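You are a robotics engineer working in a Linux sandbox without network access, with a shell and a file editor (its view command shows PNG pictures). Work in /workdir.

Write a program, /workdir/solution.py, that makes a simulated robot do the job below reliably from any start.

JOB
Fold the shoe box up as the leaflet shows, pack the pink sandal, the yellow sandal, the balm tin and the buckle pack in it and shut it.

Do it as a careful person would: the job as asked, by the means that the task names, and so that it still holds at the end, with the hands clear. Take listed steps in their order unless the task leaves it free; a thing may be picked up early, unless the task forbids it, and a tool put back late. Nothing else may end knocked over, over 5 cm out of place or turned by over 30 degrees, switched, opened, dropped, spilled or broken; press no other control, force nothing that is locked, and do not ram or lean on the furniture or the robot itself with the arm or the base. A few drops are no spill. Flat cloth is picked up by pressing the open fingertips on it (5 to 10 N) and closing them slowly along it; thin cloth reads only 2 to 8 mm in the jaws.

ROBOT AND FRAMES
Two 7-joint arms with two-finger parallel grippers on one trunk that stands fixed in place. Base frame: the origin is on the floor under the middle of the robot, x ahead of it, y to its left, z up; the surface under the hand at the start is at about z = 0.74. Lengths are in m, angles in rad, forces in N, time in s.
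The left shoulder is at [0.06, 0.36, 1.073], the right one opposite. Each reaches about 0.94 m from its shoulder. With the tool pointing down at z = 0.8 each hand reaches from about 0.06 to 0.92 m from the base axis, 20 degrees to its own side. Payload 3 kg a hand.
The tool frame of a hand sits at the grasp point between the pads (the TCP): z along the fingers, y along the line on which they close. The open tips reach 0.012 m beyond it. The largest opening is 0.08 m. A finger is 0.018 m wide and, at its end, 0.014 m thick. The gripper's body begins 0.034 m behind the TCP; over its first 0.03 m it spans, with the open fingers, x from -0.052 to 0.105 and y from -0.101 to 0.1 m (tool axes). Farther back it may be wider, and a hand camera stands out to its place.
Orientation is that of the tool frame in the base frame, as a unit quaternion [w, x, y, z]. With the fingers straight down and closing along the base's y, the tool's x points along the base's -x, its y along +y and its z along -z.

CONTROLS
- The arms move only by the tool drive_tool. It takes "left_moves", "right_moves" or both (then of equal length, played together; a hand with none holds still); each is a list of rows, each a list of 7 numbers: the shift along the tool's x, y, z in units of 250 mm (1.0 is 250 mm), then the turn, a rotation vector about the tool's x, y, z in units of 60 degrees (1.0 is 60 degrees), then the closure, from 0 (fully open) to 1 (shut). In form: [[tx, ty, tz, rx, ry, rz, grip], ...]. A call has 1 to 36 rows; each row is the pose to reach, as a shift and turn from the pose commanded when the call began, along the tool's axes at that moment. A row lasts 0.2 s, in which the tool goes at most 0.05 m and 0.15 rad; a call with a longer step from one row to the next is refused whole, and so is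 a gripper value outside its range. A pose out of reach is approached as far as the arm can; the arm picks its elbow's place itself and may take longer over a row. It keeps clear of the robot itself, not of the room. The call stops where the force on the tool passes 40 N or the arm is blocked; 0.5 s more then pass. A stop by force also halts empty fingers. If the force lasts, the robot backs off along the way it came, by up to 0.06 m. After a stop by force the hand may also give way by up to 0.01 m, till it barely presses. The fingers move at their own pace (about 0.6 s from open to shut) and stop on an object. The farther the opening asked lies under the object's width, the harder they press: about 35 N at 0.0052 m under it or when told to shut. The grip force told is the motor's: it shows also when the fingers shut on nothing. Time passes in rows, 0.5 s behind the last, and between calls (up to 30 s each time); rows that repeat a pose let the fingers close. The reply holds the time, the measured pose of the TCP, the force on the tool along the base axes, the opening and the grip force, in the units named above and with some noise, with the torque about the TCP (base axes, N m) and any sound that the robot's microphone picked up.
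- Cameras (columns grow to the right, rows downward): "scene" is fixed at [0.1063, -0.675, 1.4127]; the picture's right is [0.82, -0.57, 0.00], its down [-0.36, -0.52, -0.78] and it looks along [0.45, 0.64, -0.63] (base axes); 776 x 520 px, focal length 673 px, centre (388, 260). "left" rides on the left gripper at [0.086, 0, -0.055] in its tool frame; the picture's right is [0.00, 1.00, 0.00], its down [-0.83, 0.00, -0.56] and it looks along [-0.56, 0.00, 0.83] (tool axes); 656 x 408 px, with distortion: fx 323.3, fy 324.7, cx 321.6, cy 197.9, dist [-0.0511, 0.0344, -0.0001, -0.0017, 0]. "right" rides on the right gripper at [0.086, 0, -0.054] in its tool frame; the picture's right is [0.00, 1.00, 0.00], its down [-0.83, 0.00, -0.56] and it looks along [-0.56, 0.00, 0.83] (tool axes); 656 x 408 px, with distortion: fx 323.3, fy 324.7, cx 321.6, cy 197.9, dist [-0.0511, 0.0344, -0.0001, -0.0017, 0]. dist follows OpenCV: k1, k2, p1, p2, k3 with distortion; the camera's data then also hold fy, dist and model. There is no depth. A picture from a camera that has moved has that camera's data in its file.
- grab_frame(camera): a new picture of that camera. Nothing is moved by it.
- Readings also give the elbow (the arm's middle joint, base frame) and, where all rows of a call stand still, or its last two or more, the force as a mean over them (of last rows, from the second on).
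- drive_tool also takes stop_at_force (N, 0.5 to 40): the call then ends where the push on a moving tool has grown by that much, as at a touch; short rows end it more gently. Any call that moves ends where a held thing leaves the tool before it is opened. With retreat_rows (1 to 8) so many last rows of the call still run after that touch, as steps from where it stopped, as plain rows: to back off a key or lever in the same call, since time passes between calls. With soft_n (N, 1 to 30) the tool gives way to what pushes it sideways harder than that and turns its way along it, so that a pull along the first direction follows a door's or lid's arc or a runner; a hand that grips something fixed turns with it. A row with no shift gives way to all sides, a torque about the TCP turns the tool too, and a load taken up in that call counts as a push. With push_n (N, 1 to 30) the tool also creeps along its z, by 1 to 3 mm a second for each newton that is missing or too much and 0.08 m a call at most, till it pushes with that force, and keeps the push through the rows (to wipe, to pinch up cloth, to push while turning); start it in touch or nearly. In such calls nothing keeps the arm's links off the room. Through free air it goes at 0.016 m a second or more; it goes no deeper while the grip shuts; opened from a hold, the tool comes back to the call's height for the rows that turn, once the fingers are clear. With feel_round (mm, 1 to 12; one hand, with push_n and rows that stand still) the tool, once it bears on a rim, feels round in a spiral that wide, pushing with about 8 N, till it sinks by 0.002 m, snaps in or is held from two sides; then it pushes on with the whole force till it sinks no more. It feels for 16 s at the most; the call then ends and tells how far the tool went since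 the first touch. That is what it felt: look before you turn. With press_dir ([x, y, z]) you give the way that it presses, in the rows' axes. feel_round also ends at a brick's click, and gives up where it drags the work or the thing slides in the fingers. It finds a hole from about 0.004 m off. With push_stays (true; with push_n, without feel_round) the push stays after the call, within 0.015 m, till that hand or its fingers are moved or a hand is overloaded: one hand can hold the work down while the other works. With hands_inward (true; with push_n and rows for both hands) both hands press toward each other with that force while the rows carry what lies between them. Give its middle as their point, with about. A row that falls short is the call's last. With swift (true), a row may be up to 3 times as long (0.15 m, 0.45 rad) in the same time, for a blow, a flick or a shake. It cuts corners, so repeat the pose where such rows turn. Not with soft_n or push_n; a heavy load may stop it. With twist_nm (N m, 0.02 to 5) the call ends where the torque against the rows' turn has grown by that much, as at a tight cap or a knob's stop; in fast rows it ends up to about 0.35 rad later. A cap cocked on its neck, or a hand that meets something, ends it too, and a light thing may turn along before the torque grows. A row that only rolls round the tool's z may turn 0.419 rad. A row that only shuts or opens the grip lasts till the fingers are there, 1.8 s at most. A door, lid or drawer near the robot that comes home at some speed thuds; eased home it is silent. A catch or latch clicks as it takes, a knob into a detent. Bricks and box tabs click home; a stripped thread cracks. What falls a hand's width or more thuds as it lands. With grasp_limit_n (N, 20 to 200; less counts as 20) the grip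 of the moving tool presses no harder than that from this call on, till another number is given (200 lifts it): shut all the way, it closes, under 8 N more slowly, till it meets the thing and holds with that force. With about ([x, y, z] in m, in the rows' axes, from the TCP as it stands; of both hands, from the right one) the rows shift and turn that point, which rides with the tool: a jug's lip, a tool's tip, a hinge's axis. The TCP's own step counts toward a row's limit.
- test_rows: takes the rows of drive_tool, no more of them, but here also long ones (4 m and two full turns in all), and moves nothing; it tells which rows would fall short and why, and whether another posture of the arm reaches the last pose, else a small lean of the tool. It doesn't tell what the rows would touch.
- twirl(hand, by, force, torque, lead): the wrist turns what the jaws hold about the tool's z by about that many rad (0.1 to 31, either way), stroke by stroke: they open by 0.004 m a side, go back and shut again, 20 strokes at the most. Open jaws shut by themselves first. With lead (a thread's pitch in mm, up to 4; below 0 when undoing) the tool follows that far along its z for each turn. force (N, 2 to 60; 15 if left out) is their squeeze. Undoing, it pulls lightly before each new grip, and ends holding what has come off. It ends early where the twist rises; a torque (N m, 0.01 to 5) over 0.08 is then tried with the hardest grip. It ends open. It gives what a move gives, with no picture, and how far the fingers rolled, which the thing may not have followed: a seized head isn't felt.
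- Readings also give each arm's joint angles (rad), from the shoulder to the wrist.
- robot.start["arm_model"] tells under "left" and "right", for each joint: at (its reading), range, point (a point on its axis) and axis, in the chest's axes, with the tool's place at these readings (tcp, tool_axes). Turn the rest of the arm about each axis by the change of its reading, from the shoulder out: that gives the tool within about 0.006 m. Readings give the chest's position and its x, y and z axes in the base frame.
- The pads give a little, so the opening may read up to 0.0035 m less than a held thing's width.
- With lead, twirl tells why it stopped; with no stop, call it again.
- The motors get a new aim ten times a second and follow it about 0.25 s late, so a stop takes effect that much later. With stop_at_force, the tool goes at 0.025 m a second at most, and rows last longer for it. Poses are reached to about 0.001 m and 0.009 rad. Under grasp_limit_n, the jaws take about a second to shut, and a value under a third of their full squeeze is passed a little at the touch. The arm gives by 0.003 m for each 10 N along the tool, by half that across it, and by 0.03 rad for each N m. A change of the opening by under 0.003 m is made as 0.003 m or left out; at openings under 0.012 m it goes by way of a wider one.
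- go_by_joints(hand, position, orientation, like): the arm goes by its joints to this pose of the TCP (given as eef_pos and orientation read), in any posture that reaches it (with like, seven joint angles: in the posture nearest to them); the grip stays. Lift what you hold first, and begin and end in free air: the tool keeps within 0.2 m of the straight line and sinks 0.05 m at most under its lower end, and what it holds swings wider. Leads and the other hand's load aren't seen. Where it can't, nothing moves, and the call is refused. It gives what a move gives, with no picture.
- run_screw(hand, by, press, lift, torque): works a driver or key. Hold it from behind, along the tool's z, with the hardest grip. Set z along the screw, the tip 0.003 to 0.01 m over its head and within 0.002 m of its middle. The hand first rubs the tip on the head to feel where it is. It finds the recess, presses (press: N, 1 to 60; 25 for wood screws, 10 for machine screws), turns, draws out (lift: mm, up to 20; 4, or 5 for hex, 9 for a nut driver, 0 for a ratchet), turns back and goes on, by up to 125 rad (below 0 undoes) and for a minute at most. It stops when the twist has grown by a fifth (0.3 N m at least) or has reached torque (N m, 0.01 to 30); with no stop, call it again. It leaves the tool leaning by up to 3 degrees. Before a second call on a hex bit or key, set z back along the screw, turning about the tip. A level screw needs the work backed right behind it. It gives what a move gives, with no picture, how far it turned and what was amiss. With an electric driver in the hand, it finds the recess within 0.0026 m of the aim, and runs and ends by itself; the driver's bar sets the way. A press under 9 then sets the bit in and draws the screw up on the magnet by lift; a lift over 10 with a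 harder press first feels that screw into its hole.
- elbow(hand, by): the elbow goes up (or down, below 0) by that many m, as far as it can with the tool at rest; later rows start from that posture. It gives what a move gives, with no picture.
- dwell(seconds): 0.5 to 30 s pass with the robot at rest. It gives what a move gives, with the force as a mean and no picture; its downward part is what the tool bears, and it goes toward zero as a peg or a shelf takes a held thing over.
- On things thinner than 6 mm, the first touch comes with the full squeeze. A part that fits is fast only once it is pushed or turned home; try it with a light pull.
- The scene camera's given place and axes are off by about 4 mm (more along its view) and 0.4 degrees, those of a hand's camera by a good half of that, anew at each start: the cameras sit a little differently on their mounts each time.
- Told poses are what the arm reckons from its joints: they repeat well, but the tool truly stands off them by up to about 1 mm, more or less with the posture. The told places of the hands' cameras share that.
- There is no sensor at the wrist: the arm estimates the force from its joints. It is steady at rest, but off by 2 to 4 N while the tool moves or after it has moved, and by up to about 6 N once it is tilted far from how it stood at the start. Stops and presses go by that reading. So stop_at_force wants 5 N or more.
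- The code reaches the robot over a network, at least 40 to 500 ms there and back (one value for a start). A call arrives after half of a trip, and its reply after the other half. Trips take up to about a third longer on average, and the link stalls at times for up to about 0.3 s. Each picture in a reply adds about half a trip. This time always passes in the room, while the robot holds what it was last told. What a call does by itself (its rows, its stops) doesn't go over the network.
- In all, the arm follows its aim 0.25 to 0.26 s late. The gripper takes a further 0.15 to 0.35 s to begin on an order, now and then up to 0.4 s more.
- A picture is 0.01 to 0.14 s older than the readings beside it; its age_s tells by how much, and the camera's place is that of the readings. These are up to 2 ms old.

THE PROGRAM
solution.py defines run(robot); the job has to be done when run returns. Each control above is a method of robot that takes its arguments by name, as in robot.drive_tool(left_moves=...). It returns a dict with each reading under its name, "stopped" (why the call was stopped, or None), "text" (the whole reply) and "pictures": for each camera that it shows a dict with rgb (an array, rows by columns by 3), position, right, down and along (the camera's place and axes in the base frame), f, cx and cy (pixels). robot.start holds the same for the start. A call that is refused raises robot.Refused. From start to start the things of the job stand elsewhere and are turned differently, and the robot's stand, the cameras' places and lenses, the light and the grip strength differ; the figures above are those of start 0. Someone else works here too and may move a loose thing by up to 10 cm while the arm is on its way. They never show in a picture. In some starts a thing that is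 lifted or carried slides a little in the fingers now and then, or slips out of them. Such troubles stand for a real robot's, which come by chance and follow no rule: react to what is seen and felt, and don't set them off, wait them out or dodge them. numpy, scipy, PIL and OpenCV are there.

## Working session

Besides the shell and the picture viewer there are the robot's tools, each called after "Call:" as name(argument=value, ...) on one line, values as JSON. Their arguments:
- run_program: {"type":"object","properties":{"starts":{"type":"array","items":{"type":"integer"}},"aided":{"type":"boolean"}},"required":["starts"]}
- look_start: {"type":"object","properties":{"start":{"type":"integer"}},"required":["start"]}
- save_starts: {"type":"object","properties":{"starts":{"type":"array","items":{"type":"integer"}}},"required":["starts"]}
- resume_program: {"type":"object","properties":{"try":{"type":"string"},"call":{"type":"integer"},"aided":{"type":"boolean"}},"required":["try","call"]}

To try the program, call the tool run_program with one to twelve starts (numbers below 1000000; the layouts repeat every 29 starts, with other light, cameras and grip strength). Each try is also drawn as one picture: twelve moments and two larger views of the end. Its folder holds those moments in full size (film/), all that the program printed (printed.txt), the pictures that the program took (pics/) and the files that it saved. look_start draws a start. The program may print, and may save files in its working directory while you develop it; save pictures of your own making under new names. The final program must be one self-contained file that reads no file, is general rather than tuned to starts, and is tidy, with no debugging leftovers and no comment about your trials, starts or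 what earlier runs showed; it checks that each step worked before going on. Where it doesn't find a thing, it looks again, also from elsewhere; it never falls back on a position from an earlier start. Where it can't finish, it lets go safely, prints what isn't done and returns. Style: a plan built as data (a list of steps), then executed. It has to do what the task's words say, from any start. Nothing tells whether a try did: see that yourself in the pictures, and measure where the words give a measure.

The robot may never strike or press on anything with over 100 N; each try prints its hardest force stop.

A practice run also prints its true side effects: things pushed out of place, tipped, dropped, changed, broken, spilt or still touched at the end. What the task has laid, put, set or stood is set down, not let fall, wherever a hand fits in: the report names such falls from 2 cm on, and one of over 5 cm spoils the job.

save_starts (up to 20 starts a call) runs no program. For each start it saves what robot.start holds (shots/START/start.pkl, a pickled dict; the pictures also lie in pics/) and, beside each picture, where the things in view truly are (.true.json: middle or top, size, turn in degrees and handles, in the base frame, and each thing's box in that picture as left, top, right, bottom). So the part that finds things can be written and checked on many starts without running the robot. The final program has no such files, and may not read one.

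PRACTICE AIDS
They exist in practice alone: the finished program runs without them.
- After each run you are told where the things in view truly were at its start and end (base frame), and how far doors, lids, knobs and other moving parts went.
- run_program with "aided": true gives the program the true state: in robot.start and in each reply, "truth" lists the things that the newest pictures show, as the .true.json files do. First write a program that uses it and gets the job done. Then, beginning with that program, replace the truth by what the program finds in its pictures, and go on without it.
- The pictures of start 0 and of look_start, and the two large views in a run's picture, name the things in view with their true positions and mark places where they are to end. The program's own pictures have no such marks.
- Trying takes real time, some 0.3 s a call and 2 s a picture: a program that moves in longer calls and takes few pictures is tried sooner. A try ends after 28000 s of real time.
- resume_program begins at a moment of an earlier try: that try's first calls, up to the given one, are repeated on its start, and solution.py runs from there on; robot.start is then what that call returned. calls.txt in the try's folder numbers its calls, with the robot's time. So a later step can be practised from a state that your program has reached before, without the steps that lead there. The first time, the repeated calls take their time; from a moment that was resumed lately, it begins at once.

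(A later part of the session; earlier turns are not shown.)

```bash
cd /workdir; cat src/z_dev.py; cat src/j_plan.py; wc src/*
```

```text
# ======== dev only
import pickle, time, base64, zlib, sys, traceback
np.set_printoptions(suppress=True, precision=1, linewidth=200)
SHORT = {'far side': 'ls', 'near side': 'rs'}
def tname(n): return 'shoe box ' + n.replace('far', 'left').replace('near', 'right').replace('wing', 'lid wing').replace('flap', 'lid flap')
def short(n): return ''.join(w[0] for w in n.split()) if ' ' in n else n[:3]
class Spy:
    def __init__(s, robot, n): s.r = robot; s.n = n; s.start = robot.start; s.Refused = robot.Refused; s.shots = []; s.T = {}; s.fresh = {}; s.job = None; s.log = open('log.txt', 'w'); s.clock = 0
    def __getattr__(s, name):
        def f(**kw):
            r = getattr(s.r, name)(**kw); s.n += 1
            if name == 'grab_frame':
                T = r.get('truth', []); T = T['things'] if isinstance(T, dict) else T
                for t in T: s.T[t['name']] = t; s.fresh[t['name']] = t
                p = dict(r['pictures'][kw['camera']]); p['rgb'] = cv2.imencode('.webp', p['rgb'], [cv2.IMWRITE_WEBP_QUALITY, 97])[1] if False else p['rgb']
                s.shots.append(dict(n=s.n, cam=kw['camera'], pic=p, truth=T)); s.log.write(f'{s.n} pic {len(s.shots) - 1} {kw["camera"]}\n')
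            else:
                s.clock = r['clock']; fr = s.job.box.pose if s.job.box else ORIGIN; fn = sys._getframe(1)
                while fn.f_code.co_name in ('call', 'attempt', 'drive', 'go', 'travel', 'lift', 'wait', 'look_from_lookout', 'carry', 'work', 'go_both'): fn = fn.f_back
                o = ''.join(f" | {h[0]} {seen_from(fr, np.array(r[h + '_eef_pos']) * 1000 - 740 * Z)} F{np.array(r[h + '_force']) @ rz(fr[2])} g{r[h + '_finger_gap'] * 1000:.1f}" for h in HANDS)
                s.log.write(f"{s.n} {r['clock']:.0f}s {fn.f_code.co_name}:{fn.f_lineno}{o}\n".replace('  ', ' ').replace('  ', ' ').replace('[ ', '['))
                for ln in r['text'].split('\n'):
                    if not ln.startswith(('left_', 'right_', 'chest', 'clock', 'stops so', 'truth')) and 'joints allow' not in ln and 'as much as was asked' not in ln and ln.strip():
                        s.log.write('   ! ' + ln[:300] + '\n')
                        if 'meet' in ln: s.log.write(f"   ! {r['left_joint angles']} {r['right_joint angles']} {r['left_elbow']} {r['right_elbow']}\n")
                        if 'push' not in ln[:25] or 'stopped' in ln: say(f'   ! {s.n} {fn.f_code.co_name}:{fn.f_lineno} {ln[:150]}')
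            return r
        return f
NOTES = []
def say(t): NOTES.append(t); SPY.log.write('# ' + t + '\n'); SPY.log.flush()
_look = Job.look
def look(job, hands):
    outcomes = job.outcomes
    SPY.fresh = {}; before = Box(job.box.pose, job.box.angles); k = len(SPY.shots)
    LOOKS.append(dict(shots=list(range(k, k + len(hands))), pose=before.pose, angles=before.angles, outcomes=outcomes, leaflet=job.table.leaflet_x, cams={h: (c.mount, c.tint) for h, c in job.cameras.items()}))
    r = _look(job, hands); b = job.box; t = SPY.fresh.get('shoe box'); o = ''
    if t: o = f"err {seen_from((*(np.array(t['centre'][:2]) * 1000), t['yaw'] - 180), b.pose[:2])} {wrap(b.pose[2] - t['yaw'] + 180):.1f}" + (f" TILT {t['tilt']}" if t['tilt'] else '')
    ex = [e for o in outcomes for e in o]
    for n, a in b.angles.items():
        tr = SPY.fresh.get(tname(n), {}).get('now')
        if n in ex or (tr is not None and abs(tr - a) > 9) or abs(a - before.angles[n]) > 4: o += f" {short(n)}={a:.0f}" + (f"({tr:.0f})" if tr is not None else '')
    say(f'   {SPY.n} look{k} d{seen_from(before.pose, b.pose[:2])} {b.pose[2] - before.pose[2]:.1f} {o}')
    return r
Job.look = look
LOOKS = []
def peek(job, hand, names, tag=''):
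    SPY.fresh = {}; SPY.grab_frame(camera=hand); t = SPY.fresh.get('shoe box'); m = job.arms.measured(hand)
    o = f"   {SPY.n} peek{len(SPY.shots) - 1} {tag} at {seen_from(job.box.pose, m.place)} F{job.arms.force(hand) @ rz(job.box.pose[2])} g{m.gap:.1f}"
    if t: o += f" box {seen_from(job.box.pose, np.array(t['centre'][:2]) * 1000)} tilt {t['tilt']}"
    say(o + ''.join(f" {short(n)}={SPY.fresh.get(tname(n), {}).get('now')}" for n in names))
def run(robot):
    global SPY, print
    number = 0; SPY = Spy(robot, 0); job = SPY.job = Job(SPY); first = 0; states = {}; t0 = time.time(); print = lambda t: say('>> ' + t)
    if RESUME:
        st = min(pickle.loads(zlib.decompress(base64.b64decode(RESUME))), key=lambda st: abs(st['clock'] - robot.start['clock']) + sum(np.linalg.norm(a[0] - job.arms.measured(h).place) for h, a in st['aim'].items())); SPY.clock = robot.start['clock']; first = st['step']; SPY.n = st['n']
        job.box = Box(*st['box']); job.table = Table.__new__(Table); job.table.__dict__ = st['table']
        job.cameras = {h: Camera(*c) for h, c in st['cams'].items()}; job.arms.aim |= {h: Pose(*a) for h, a in st['aim'].items()}; job.__dict__.update(st['rest'])
    try:
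        for number, step in list(enumerate(PLAN))[first:LAST + 1]:
            if job.table: states[number] = dict(step=number, n=SPY.n, clock=SPY.clock, box=(job.box.pose.copy(), dict(job.box.angles)), table=job.table.__dict__, cams={h: (c.mount, c.tint) for h, c in job.cameras.items()},
                aim={h: (a.place, a.turn, a.gap) for h, a in job.arms.aim.items()}, rest=pickle.loads(pickle.dumps({k: v for k, v in job.__dict__.items() if k not in ('robot', 'arms', 'cameras', 'box', 'table')})))
            say(f'{number} @{SPY.n} {SPY.clock:.0f}s {step[0]}')
            if not carry_out(job, *step): say('FAILED'); break
            if number == 0: say(f'   box {job.box.pose} work {job.work_pose} edge {job.table.edge:.0f} margin {job.table.margin(job.work_pose):.0f}')
        else: say('END')
        if AFTER: AFTER(job)
    except Exception: say(traceback.format_exc()[-900:])
    open('notes.txt', 'w').write('\n'.join(NOTES) + '\n')
    sys.stdout.write(f'{NOTES[-1]} in step {number}, {sum(n.startswith(">>") for n in NOTES)} troubles, {time.time() - t0:.0f}s real\n')
    pickle.dump(dict(states=states, looks=LOOKS), open('states.pkl', 'wb'))
    for s in SPY.shots: s['pic']['rgb'] = cv2.imencode('.jpg', s['pic']['rgb'], [cv2.IMWRITE_JPEG_QUALITY, 97, cv2.IMWRITE_JPEG_SAMPLING_FACTOR, cv2.IMWRITE_JPEG_SAMPLING_FACTOR_444])[1]
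    pickle.dump(SPY.shots, open('shots.pkl', 'wb'))
def PEEK(job, hand, tag, names=('back wall', 'lid', 'flap', 'near wing', 'far wing')):
    if PEEKING: peek(job, hand, names, tag + f' RF{job.arms.force("right") @ rz(job.box.pose[2])}')
PEEKING = False; RESUME = None; LAST = 99; AFTER = None


# ---------------------------------------------------------------------------------------------------- the plan

PLAN = [
    ('find the blank and the things', survey),
    ('make room for folding', clear_the_way),
    ('square the blank up', square_up),
    ('prise up the near side', prise, 'near side'),
    ('prise up the far side', prise, 'far side'),
    ('stand the far side up', crease_side, 'far side'),
    ('stand the near side up', crease_side, 'near side'),
    ('fold the near front ear in', fold_ear, 'near front ear'),
    ('fold the far front ear in', fold_ear, 'far front ear'),
    ('fold the near back ear in', fold_ear, 'near back ear'),
    ('fold the far back ear in', fold_ear, 'far back ear'),
    ('stand the front wall up', raise_front),
    ('roll the inner wall in till its tabs click', close_front),
    ('make room for the right arm', shift_for_wings),
    ('prise up the near wing', prise, 'near wing'),
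    ('fold the near wing', crease_wing, 'near wing'),
    ('prise up the far wing', prise, 'far wing'),
    ('fold the far wing', crease_wing, 'far wing'),
    ('prise up the flap', prise, 'flap'),
    ('fold the flap', crease_flap),
    ('raise the back wall and the lid', raise_lid),
    ('pack the pink sandal', pack, 'pink sandal', 50, -5),
    ('pack the yellow sandal', pack, 'yellow sandal', -50, -5),
    ('make room between the sandals', part_sandals),
    ('pack the balm tin', pack, 'balm tin', 0, -35),
    ('pack the buckle pack', pack, 'buckle pack', 0, 26),
    ('shut the lid', shut_lid),
]
TRIES = 6


def carry_out(job, title, action, *arguments):
    """Runs a step, again after each trouble; tells whether it worked in the end."""
    for _ in range(TRIES):
        try:
            action(job, *arguments)
            return True
        except Trouble as trouble:
            print(f'{title}: {trouble}')
        try:
            job.withdraw()
        except Trouble as trouble:
            print(f'taking the hands away: {trouble}')
    return False


def run(robot):
    job = Job(robot)
    for number, step in enumerate(PLAN):
        if not carry_out(job, *step):
            print('Not done: ' + '; '.join(title for title, *_ in PLAN[number:]))
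            return
    print('The box is folded, packed and shut.')
   88   301  2330 src/a_head.py
   98   581  4589 src/b_view.py
  230  1485 11963 src/c_box.py
  150  1023  7904 src/d_things.py
  164   821  7762 src/e_arms.py
  174   854  7970 src/f_job.py
  346  2023 15844 src/g_fold.py
  126   816  6350 src/h_lid.py
  146   909  7463 src/i_pack.py
   58   297  2280 src/j_plan.py
   77   741  6495 src/z_dev.py
 1657  9851 80950 total
```

```bash
cd /workdir; cat src/f_job.py; cat src/d_things.py
```

```text
# ---------------------------------------------------------------------------------------------------- the job's state

LOOKOUT = {'left': Pose(vec(0, 160, 150), ACROSS['left']), 'right': Pose(vec(0, -280, 150), ACROSS['right'])}
SURVEY_ROUNDS = [[(410, 260, 390, 25), (500, 300, 340, 0)], [(450, 150, 420, 15), (560, 380, 380, 10)]]
LIKE_ENOUGH = 0.62


def check(condition, complaint):
    if not condition:
        raise Trouble(complaint)


@dataclass(frozen=True)
class Hold:
    """How one hand keeps the blank in place while the other folds: by pressing on it or by gripping its front wall."""
    hand: str
    pose: Pose
    grips: bool = False


ON_FLOOR = Hold('right', Pose(vec(0, -48, 18), rx(16) @ ACROSS['right'], 70))
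BETWEEN_SIDES = Hold('right', Pose(vec(0, -62, 18), rx(20) @ DOWN, 0))
ON_LID = Hold('right', Pose(vec(0, -195, 18), rx(8) @ ACROSS['right'], 70))
ON_LID_ROOT = Hold('left', Pose(vec(0, -149, 18.4), rx(-20) @ ACROSS['left'], 70))
ON_INNER_WALL = Hold('left', Pose(vec(0, 167, 18), rx(-14) @ ACROSS['left'], 70))
BY_FRONT_WALL = Hold('left', Pose(vec(0, 78, 30), DOWN, 40), grips=True)


class Job:
    """The robot and all that it knows of the scene."""

    def __init__(self, robot):
        self.robot, self.arms = robot, Arms(robot)
        self.cameras = {hand: Camera(np.zeros(6)) for hand in HANDS}
        self.box = self.table = self.work_pose = None
        self.things = {}        # the pose of each thing that lies on the table
        self.packed = []
        self.carried = None     # the hand that holds a thing
        self.holding = None     # the hold last taken on the blank
        self.surveys = 0
        self.outcomes = [{}]    # what the creases worked on since the last look may have come to

    def view(self, hand):
        return View(self.cameras[hand], self.robot.grab_frame(camera=hand)['pictures'][hand])

    def angle(self, name):
        return self.box.angles[name]

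    def safe_height(self):
        """The height at which the fingers pass over the whole box."""
        return max(110, max(polygon[:, 2].max() for polygon in self.box.polygons()) + 40) if self.box else 300

    def attempt(self, hand, path, **options):
        return self.arms.attempt({hand: [pose.within(self.box.pose) for pose in path]}, **options)

    def go(self, hand, path, **options):
        """Drives a hand along poses given in the box frame."""
        self.arms.drive({hand: [pose.within(self.box.pose) for pose in path]}, **options)

    def work(self, hand, path, **options):
        """As go, for strokes against the holding hand; a jolt stops both hands, and both then take up their work again."""
        for _ in range(2):
            if not self.attempt(hand, path, **options):
                return
            self.press()
            reached = seen_from(self.box.pose, self.arms.aim[hand].place)
            path = path[np.argmin([np.linalg.norm(pose.place - reached) for pose in path]):]
        self.go(hand, path, **options)

    def go_both(self, left, right, **options):
        self.arms.drive({hand: [pose.within(self.box.pose) for pose in path] for hand, path in zip(HANDS, (left, right))}, **options)

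    def travel(self, **goals):
        height = self.safe_height()
        self.arms.travel({hand: goal.within(self.box.pose) for hand, goal in goals.items()}, height)

    def lookout(self, hand):
        return LOOKOUT[hand].at_height(max(LOOKOUT[hand].place[2], self.safe_height()))

    def survey_views(self):
        """Pictures of the whole table from high up, from other places at each call."""
        views = []
        for x, y, z, lean in SURVEY_ROUNDS[self.surveys % len(SURVEY_ROUNDS)]:
            self.arms.travel({hand: Pose(vec(x, side * y, z), ry(lean) @ DOWN) for hand, side in zip(HANDS, (1, -1))}, 340)
            views += [self.view(hand) for hand in HANDS]
        self.surveys += 1
        return views

    def find_things(self, views, names):
        """Notes where the views show the named things; returns the names of those not seen."""
        missing = []
        for name in names:
            pose, likeness = max((spot(SHAPES[name], view, ROOM) for view in views), key=lambda found: found[1])
            if likeness > LIKE_ENOUGH:
                self.things[name] = pose
            else:
                missing.append(name)
        return missing

    def expect(self, *outcomes):
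        """Each outcome gives likely angles of the creases about to be worked on; the next look decides among them."""
        self.outcomes = outcomes

    def look(self, hands):
        """Brings the box's pose and angles up to date."""
        views = [self.view(hand) for hand in hands]
        box, met, mismatch = min((track_box(views, Box(self.box.pose, self.box.angles | outcome), list(outcome), self.table.leaflet_x)
                                  for outcome in self.outcomes), key=lambda fit: fit[2])
        check(len(met) > 40 and mismatch < 0.2, 'the box is not seen as it should be')
        self.box, self.outcomes = box, [{}]
        return views

    def look_from_lookout(self, hand):
        self.travel(**{hand: self.lookout(hand)})
        return self.look([hand])

    def hold(self, hold):
        """Sends the other hand to its lookout, looks, and takes hold of the blank."""
        worker, = set(HANDS) - {hold.hand}
        self.arms.spread_elbow(hold.hand)
        self.travel(**{worker: self.lookout(worker), hold.hand: hold.pose.at_height(self.safe_height())})
        self.arms.raise_elbow(worker)
        self.look([worker])
        self.holding = hold
        if hold.grips:
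            self.go(hold.hand, [hold.pose.shifted(z=50), hold.pose, hold.pose.opened(0)])
            check(5 < self.arms.measured(hold.hand).gap < 14, 'the front wall is not in the jaws')
        else:
            self.go(hold.hand, [hold.pose.shifted(z=z) for z in (72, 17, 4, 1, 0, -1, -2, -3, -4)])
            self.press()

    def press(self):
        hand = self.holding.hand
        if not self.holding.grips:
            self.arms.drive({hand: [self.arms.aim[hand]] * 6}, push_n=22, push_stays=True)

    def let_go(self, hold):
        if hold.grips:
            self.go(hold.hand, [hold.pose.opened(30)] * 3)
        self.arms.lift([hold.hand], 110)

    def withdraw(self):
        """Sets down what is carried, opens the jaws and takes both hands straight up and aside."""
        arms = self.arms
        if self.carried:
            arms.attempt({self.carried: [arms.aim[self.carried].at_height(TIP)]}, stop_at_force=6)
            self.carried = None
        for hand in HANDS:
            gap = arms.measured(hand).gap
            if gap > 2 and arms.aim[hand].gap < gap - 2:
                arms.attempt({hand: [arms.aim[hand].opened(min(WIDE, gap + 12))] * 3})
            arms.lift([hand], self.safe_height())
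        if self.box:
            self.travel(**{hand: self.lookout(hand) for hand in HANDS})


# ---------------------------------------------------------------------------------------------------- getting ready

def survey(job):
    """Finds the blank, the things and the free part of the table, and calibrates the hand cameras on the blank."""
    views = job.survey_views()
    job.box = find_blank(views)
    check(job.box, 'the blank is not in sight')
    job.arms.travel({hand: LOOKOUT[hand].at_height(190).within(job.box.pose) for hand in HANDS}, 190)
    close = [job.view(hand) for hand in HANDS]
    job.box, _ = fit_edges(views + close, job.box, cameras=list(job.cameras.values()))
    check(all(len(fit_edges([view], job.box)[1]) > 150 for view in close), 'the blank has moved between the pictures')
    missing = job.find_things(views, SHAPES)
    check(not missing, f'not found: {", ".join(missing)}')
    footprints = [SHAPES[name].footprint(pose) for name, pose in job.things.items()]
    job.table = Table(views, job.box.polygons() + footprints)
    job.work_pose = job.table.work_pose(footprints, cramped_y=62)


# ---------------------------------------------------------------------------------------------------- the things

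@dataclass
class Shape:
    """How a thing looks, in its own frame: x along it, z up from the table."""
    colour: str
    size: tuple         # length, width, height
    level: float        # the height at which most of its colour lies
    turns: int          # how many headings a search has to try
    patches: list       # polygons in space, each with its strength in the colour

    def footprint(self, pose):
        return placed(pose, rectangle(-0.5, 0.5, -0.5, 0.5) * self.size[:2])


def ribbon(points, across, strength=1.0):
    return [(vec(a, b, b + across, a + across), strength) for a, b in zip(points, points[1:])]


def sandal_shape(colour):
    half_turn = np.linspace(0, 180, 8)
    middle_strap = [vec(-7, -3 + 17.5 * cos(a), 8 + 25 * sin(a)) for a in half_turn]
    toe_strap = [vec(22, -1 + 21 * cos(a), 8 + 19 * sin(a)) for a in half_turn]
    patches = ribbon(middle_strap, 15 * X) + ribbon(toe_strap, 18 * X)
    for radius in (15, 17.5):
        heel = [vec(-43 - radius * sin(a), -3 + radius * cos(a), 28) for a in half_turn]
        patches += ribbon([heel[0] + 20 * X, *heel, heel[-1] + 20 * X], 11 * Z)
    for y in (13, -19):
        patches += ribbon([vec(-35, y, 8), vec(-35, y, 28)], 12 * X)
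    sole = [(-61, -3), (-55, 9), (-42, 15), (-8, 14), (24, 22), (42, 20), (55, 11), (61, -1),
            (55, -13), (42, -21), (22, -24), (-8, -21), (-42, -21), (-55, -15), (-61, -3)]
    rim = ribbon([vec(x, y, 4) for x, y in sole], 4 * Z, 0.5)
    return Shape(colour, (122, 48, 39), 25, 24, rim + patches)


def tin_shape():
    discs = [(vec(*[(radius * cos(a), radius * sin(a), 21) for a in range(0, 360, 15)]), strength)
             for radius, strength in ((23.5, 1.0), (20, 0.0))]
    return Shape('white', (48, 48, 21), 21, 1, discs)


def pack_shape():
    faces = [(rectangle(-25.5, 25.5, -16.5, 16.5), 1.0), (rectangle(-14.5, -3.5, 0, 12), 0.2), (rectangle(3.5, 14.5, 0, 12), 0.2)]
    return Shape('white', (52, 34, 22), 22, 24, [(np.c_[corners, [22] * 4], strength) for corners, strength in faces])


SHAPES = {'pink sandal': sandal_shape('pink'), 'yellow sandal': sandal_shape('yellow'),
          'balm tin': tin_shape(), 'buckle pack': pack_shape()}


def drawn(shape, pose, chart, view=None):
    """The shape's colour on a chart at its level, as the view would show it or as seen from straight above."""
    image = np.zeros(chart.shape, np.float32)
    corners = placed(pose, np.vstack([polygon for polygon, _ in shape.patches]))
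    cells = np.round(chart.cells(view.shadow(corners, shape.level) if view else corners) * 16).astype(np.int32)
    for polygon, strength in shape.patches:
        cv2.fillConvexPoly(image, cells[:len(polygon)], strength, shift=4)
        cells = cells[len(polygon):]
    return cv2.GaussianBlur(image, (0, 0), 1.5 / chart.cell)


def match(shape, view, pose):
    """Refines a thing's pose in a view; also gives the likeness, at most 1."""
    chart = Chart.around(pose, shape.size[0] * 0.5 + 35, 0.8)
    layer = cv2.GaussianBlur(view.charted(view.colours[shape.colour], chart, shape.level), (0, 0), 1)
    window = chart.paint([shape.footprint(pose)], 9 if shape.colour == 'white' else 30)
    seen = layer[window] - layer[window].mean()

    def unlikeness(values):
        expected = drawn(shape, values, chart, view)[window]
        expected -= expected.mean()
        return -(seen @ expected) / np.sqrt((seen @ seen + 0.002 * seen.size) * (expected @ expected) + 1e-9)

    pose, lowest = descend(unlikeness, pose, (3, 3, 6 * (shape.turns > 1)), 4)
    if shape.colour != 'white':
        return pose, -lowest
    distance = chart.distance(chart.paint([shape.footprint(pose)]))
    standing_free = view.charted(view.table | view.teal, chart, shape.level)[(distance > 8) & (distance < 22)].mean()
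    return pose, -lowest * min(1, 0.2 + standing_free)


def spot(shape, view, chart):
    """The likeliest pose of a thing within the chart, and its likeness."""
    layer = cv2.GaussianBlur(view.charted(view.colours[shape.colour], chart, shape.level), (0, 0), 1 / chart.cell)
    patch = Chart.around((0, 0), shape.size[0] * 0.55 + 6, chart.cell)
    area = patch.shape[0] * patch.shape[1]
    half = patch.cells((0, 0))
    mean, square = (cv2.matchTemplate(image, np.ones(patch.shape, np.float32), cv2.TM_CCORR) for image in (layer, layer ** 2))
    spread = np.sqrt(np.maximum(square - mean ** 2 / area, 0) + 0.002 * area)
    guesses = []
    for yaw in np.arange(shape.turns) * 360 / shape.turns:
        template = drawn(shape, (0, 0, yaw), patch)
        template -= template.mean()
        _, likeness, _, cell = cv2.minMaxLoc(cv2.matchTemplate(layer, template / np.linalg.norm(template), cv2.TM_CCORR) / spread)
        guesses.append((likeness, (*(chart.corner + (cell + half) * chart.cell), yaw)))
    return max((match(shape, view, pose) for _, pose in sorted(guesses)[-4:]), key=lambda found: found[1])


# ---------------------------------------------------------------------------------------------------- the table

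ROOM = Chart(100, 1000, -700, 700, 2)
REACH = 770
SHOULDER = {'left': vec(60, 360), 'right': vec(60, -360)}
KEEP_CLEAR = [rectangle(-182, 182, -285, 165), rectangle(-115, 115, -338, 200), rectangle(-40, 40, -450, 290)]
NEEDS_TABLE = vec((-170, 52), (-158, -248))
NEEDS_ROOM = vec((160, 150), (205, 90), (205, 40), (205, -10), (205, -60), (205, -110), (192, -215), (192, -280))


class Table:
    """The table top as a survey shows it: its near edge, what stands on it for good, and where it is bare."""

    def __init__(self, views, covered):
        x, y = np.moveaxis(ROOM.points, 2, 0)
        seen = np.max([view.charted(view.table, ROOM) for view in views], axis=0) > 0.5
        seen = cv2.morphologyEx(seen.astype(np.uint8), cv2.MORPH_CLOSE, np.ones((2, 2), np.uint8))
        seen = cv2.morphologyEx(seen, cv2.MORPH_OPEN, np.ones((5, 5), np.uint8)) > 0
        self.edge = np.percentile(x[0, seen[np.abs(y[:, 0]) < 450].argmax(1)], 30)
        ground = (seen | ROOM.paint(covered, 6)) & (x >= self.edge)
        fixed = (~ground & (x > self.edge + 10) & (y < 460)).astype(np.uint8)
        fixed = cv2.morphologyEx(fixed, cv2.MORPH_OPEN, np.ones((11, 11), np.uint8)) > 0
        self.room = ROOM.distance(fixed) - ROOM.distance(~fixed)
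        self.inland = ROOM.distance(fixed | (x < self.edge) | (~ground & (y >= 460)))
        self.leaflet_x = x[fixed & (x > self.edge + 250) & (np.abs(y) < 300)].min()

    def margin(self, pose):
        """The room to spare for the hands, between the table's edge and the leaflet, with the blank at this pose."""
        return min(placed(pose, NEEDS_TABLE)[:, 0].min() - self.edge, ROOM.read(self.room, placed(pose, NEEDS_ROOM)).min())

    def work_pose(self, obstacles, cramped_y):
        """The best pose of the blank for folding it, sparing the obstacles (polygons) where that costs little.

        On a table close to the robot the blank belongs at cramped_y, away from the shoulder of the folding arm."""
        def merit(pose):
            in_the_way = sum(overlap(polygon, work_zone(pose)) for polygon in obstacles)
            return (min(self.margin(pose), 12) - 2 * in_the_way - 0.25 * abs(pose[2]) - 0.02 * abs(pose[0] - 500)
                    - 0.2 * abs(pose[1] - np.interp(pose[0], [375, 420], [cramped_y, 80])))

        return vec(*max(((x, y, yaw) for x in np.arange(self.edge + 160, self.edge + 290, 4)
                         for y in range(56, 113, 8) for yaw in range(-8, 9, 2)), key=merit))


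def work_zone(pose):
    return [placed(pose, polygon) for polygon in KEEP_CLEAR]


def overlap(polygon, others):
    """Whether a convex polygon meets any of the other convex polygons."""
    return any(cv2.intersectConvexConvex(np.float32(polygon), np.float32(other))[0] > 0 for other in others)
```

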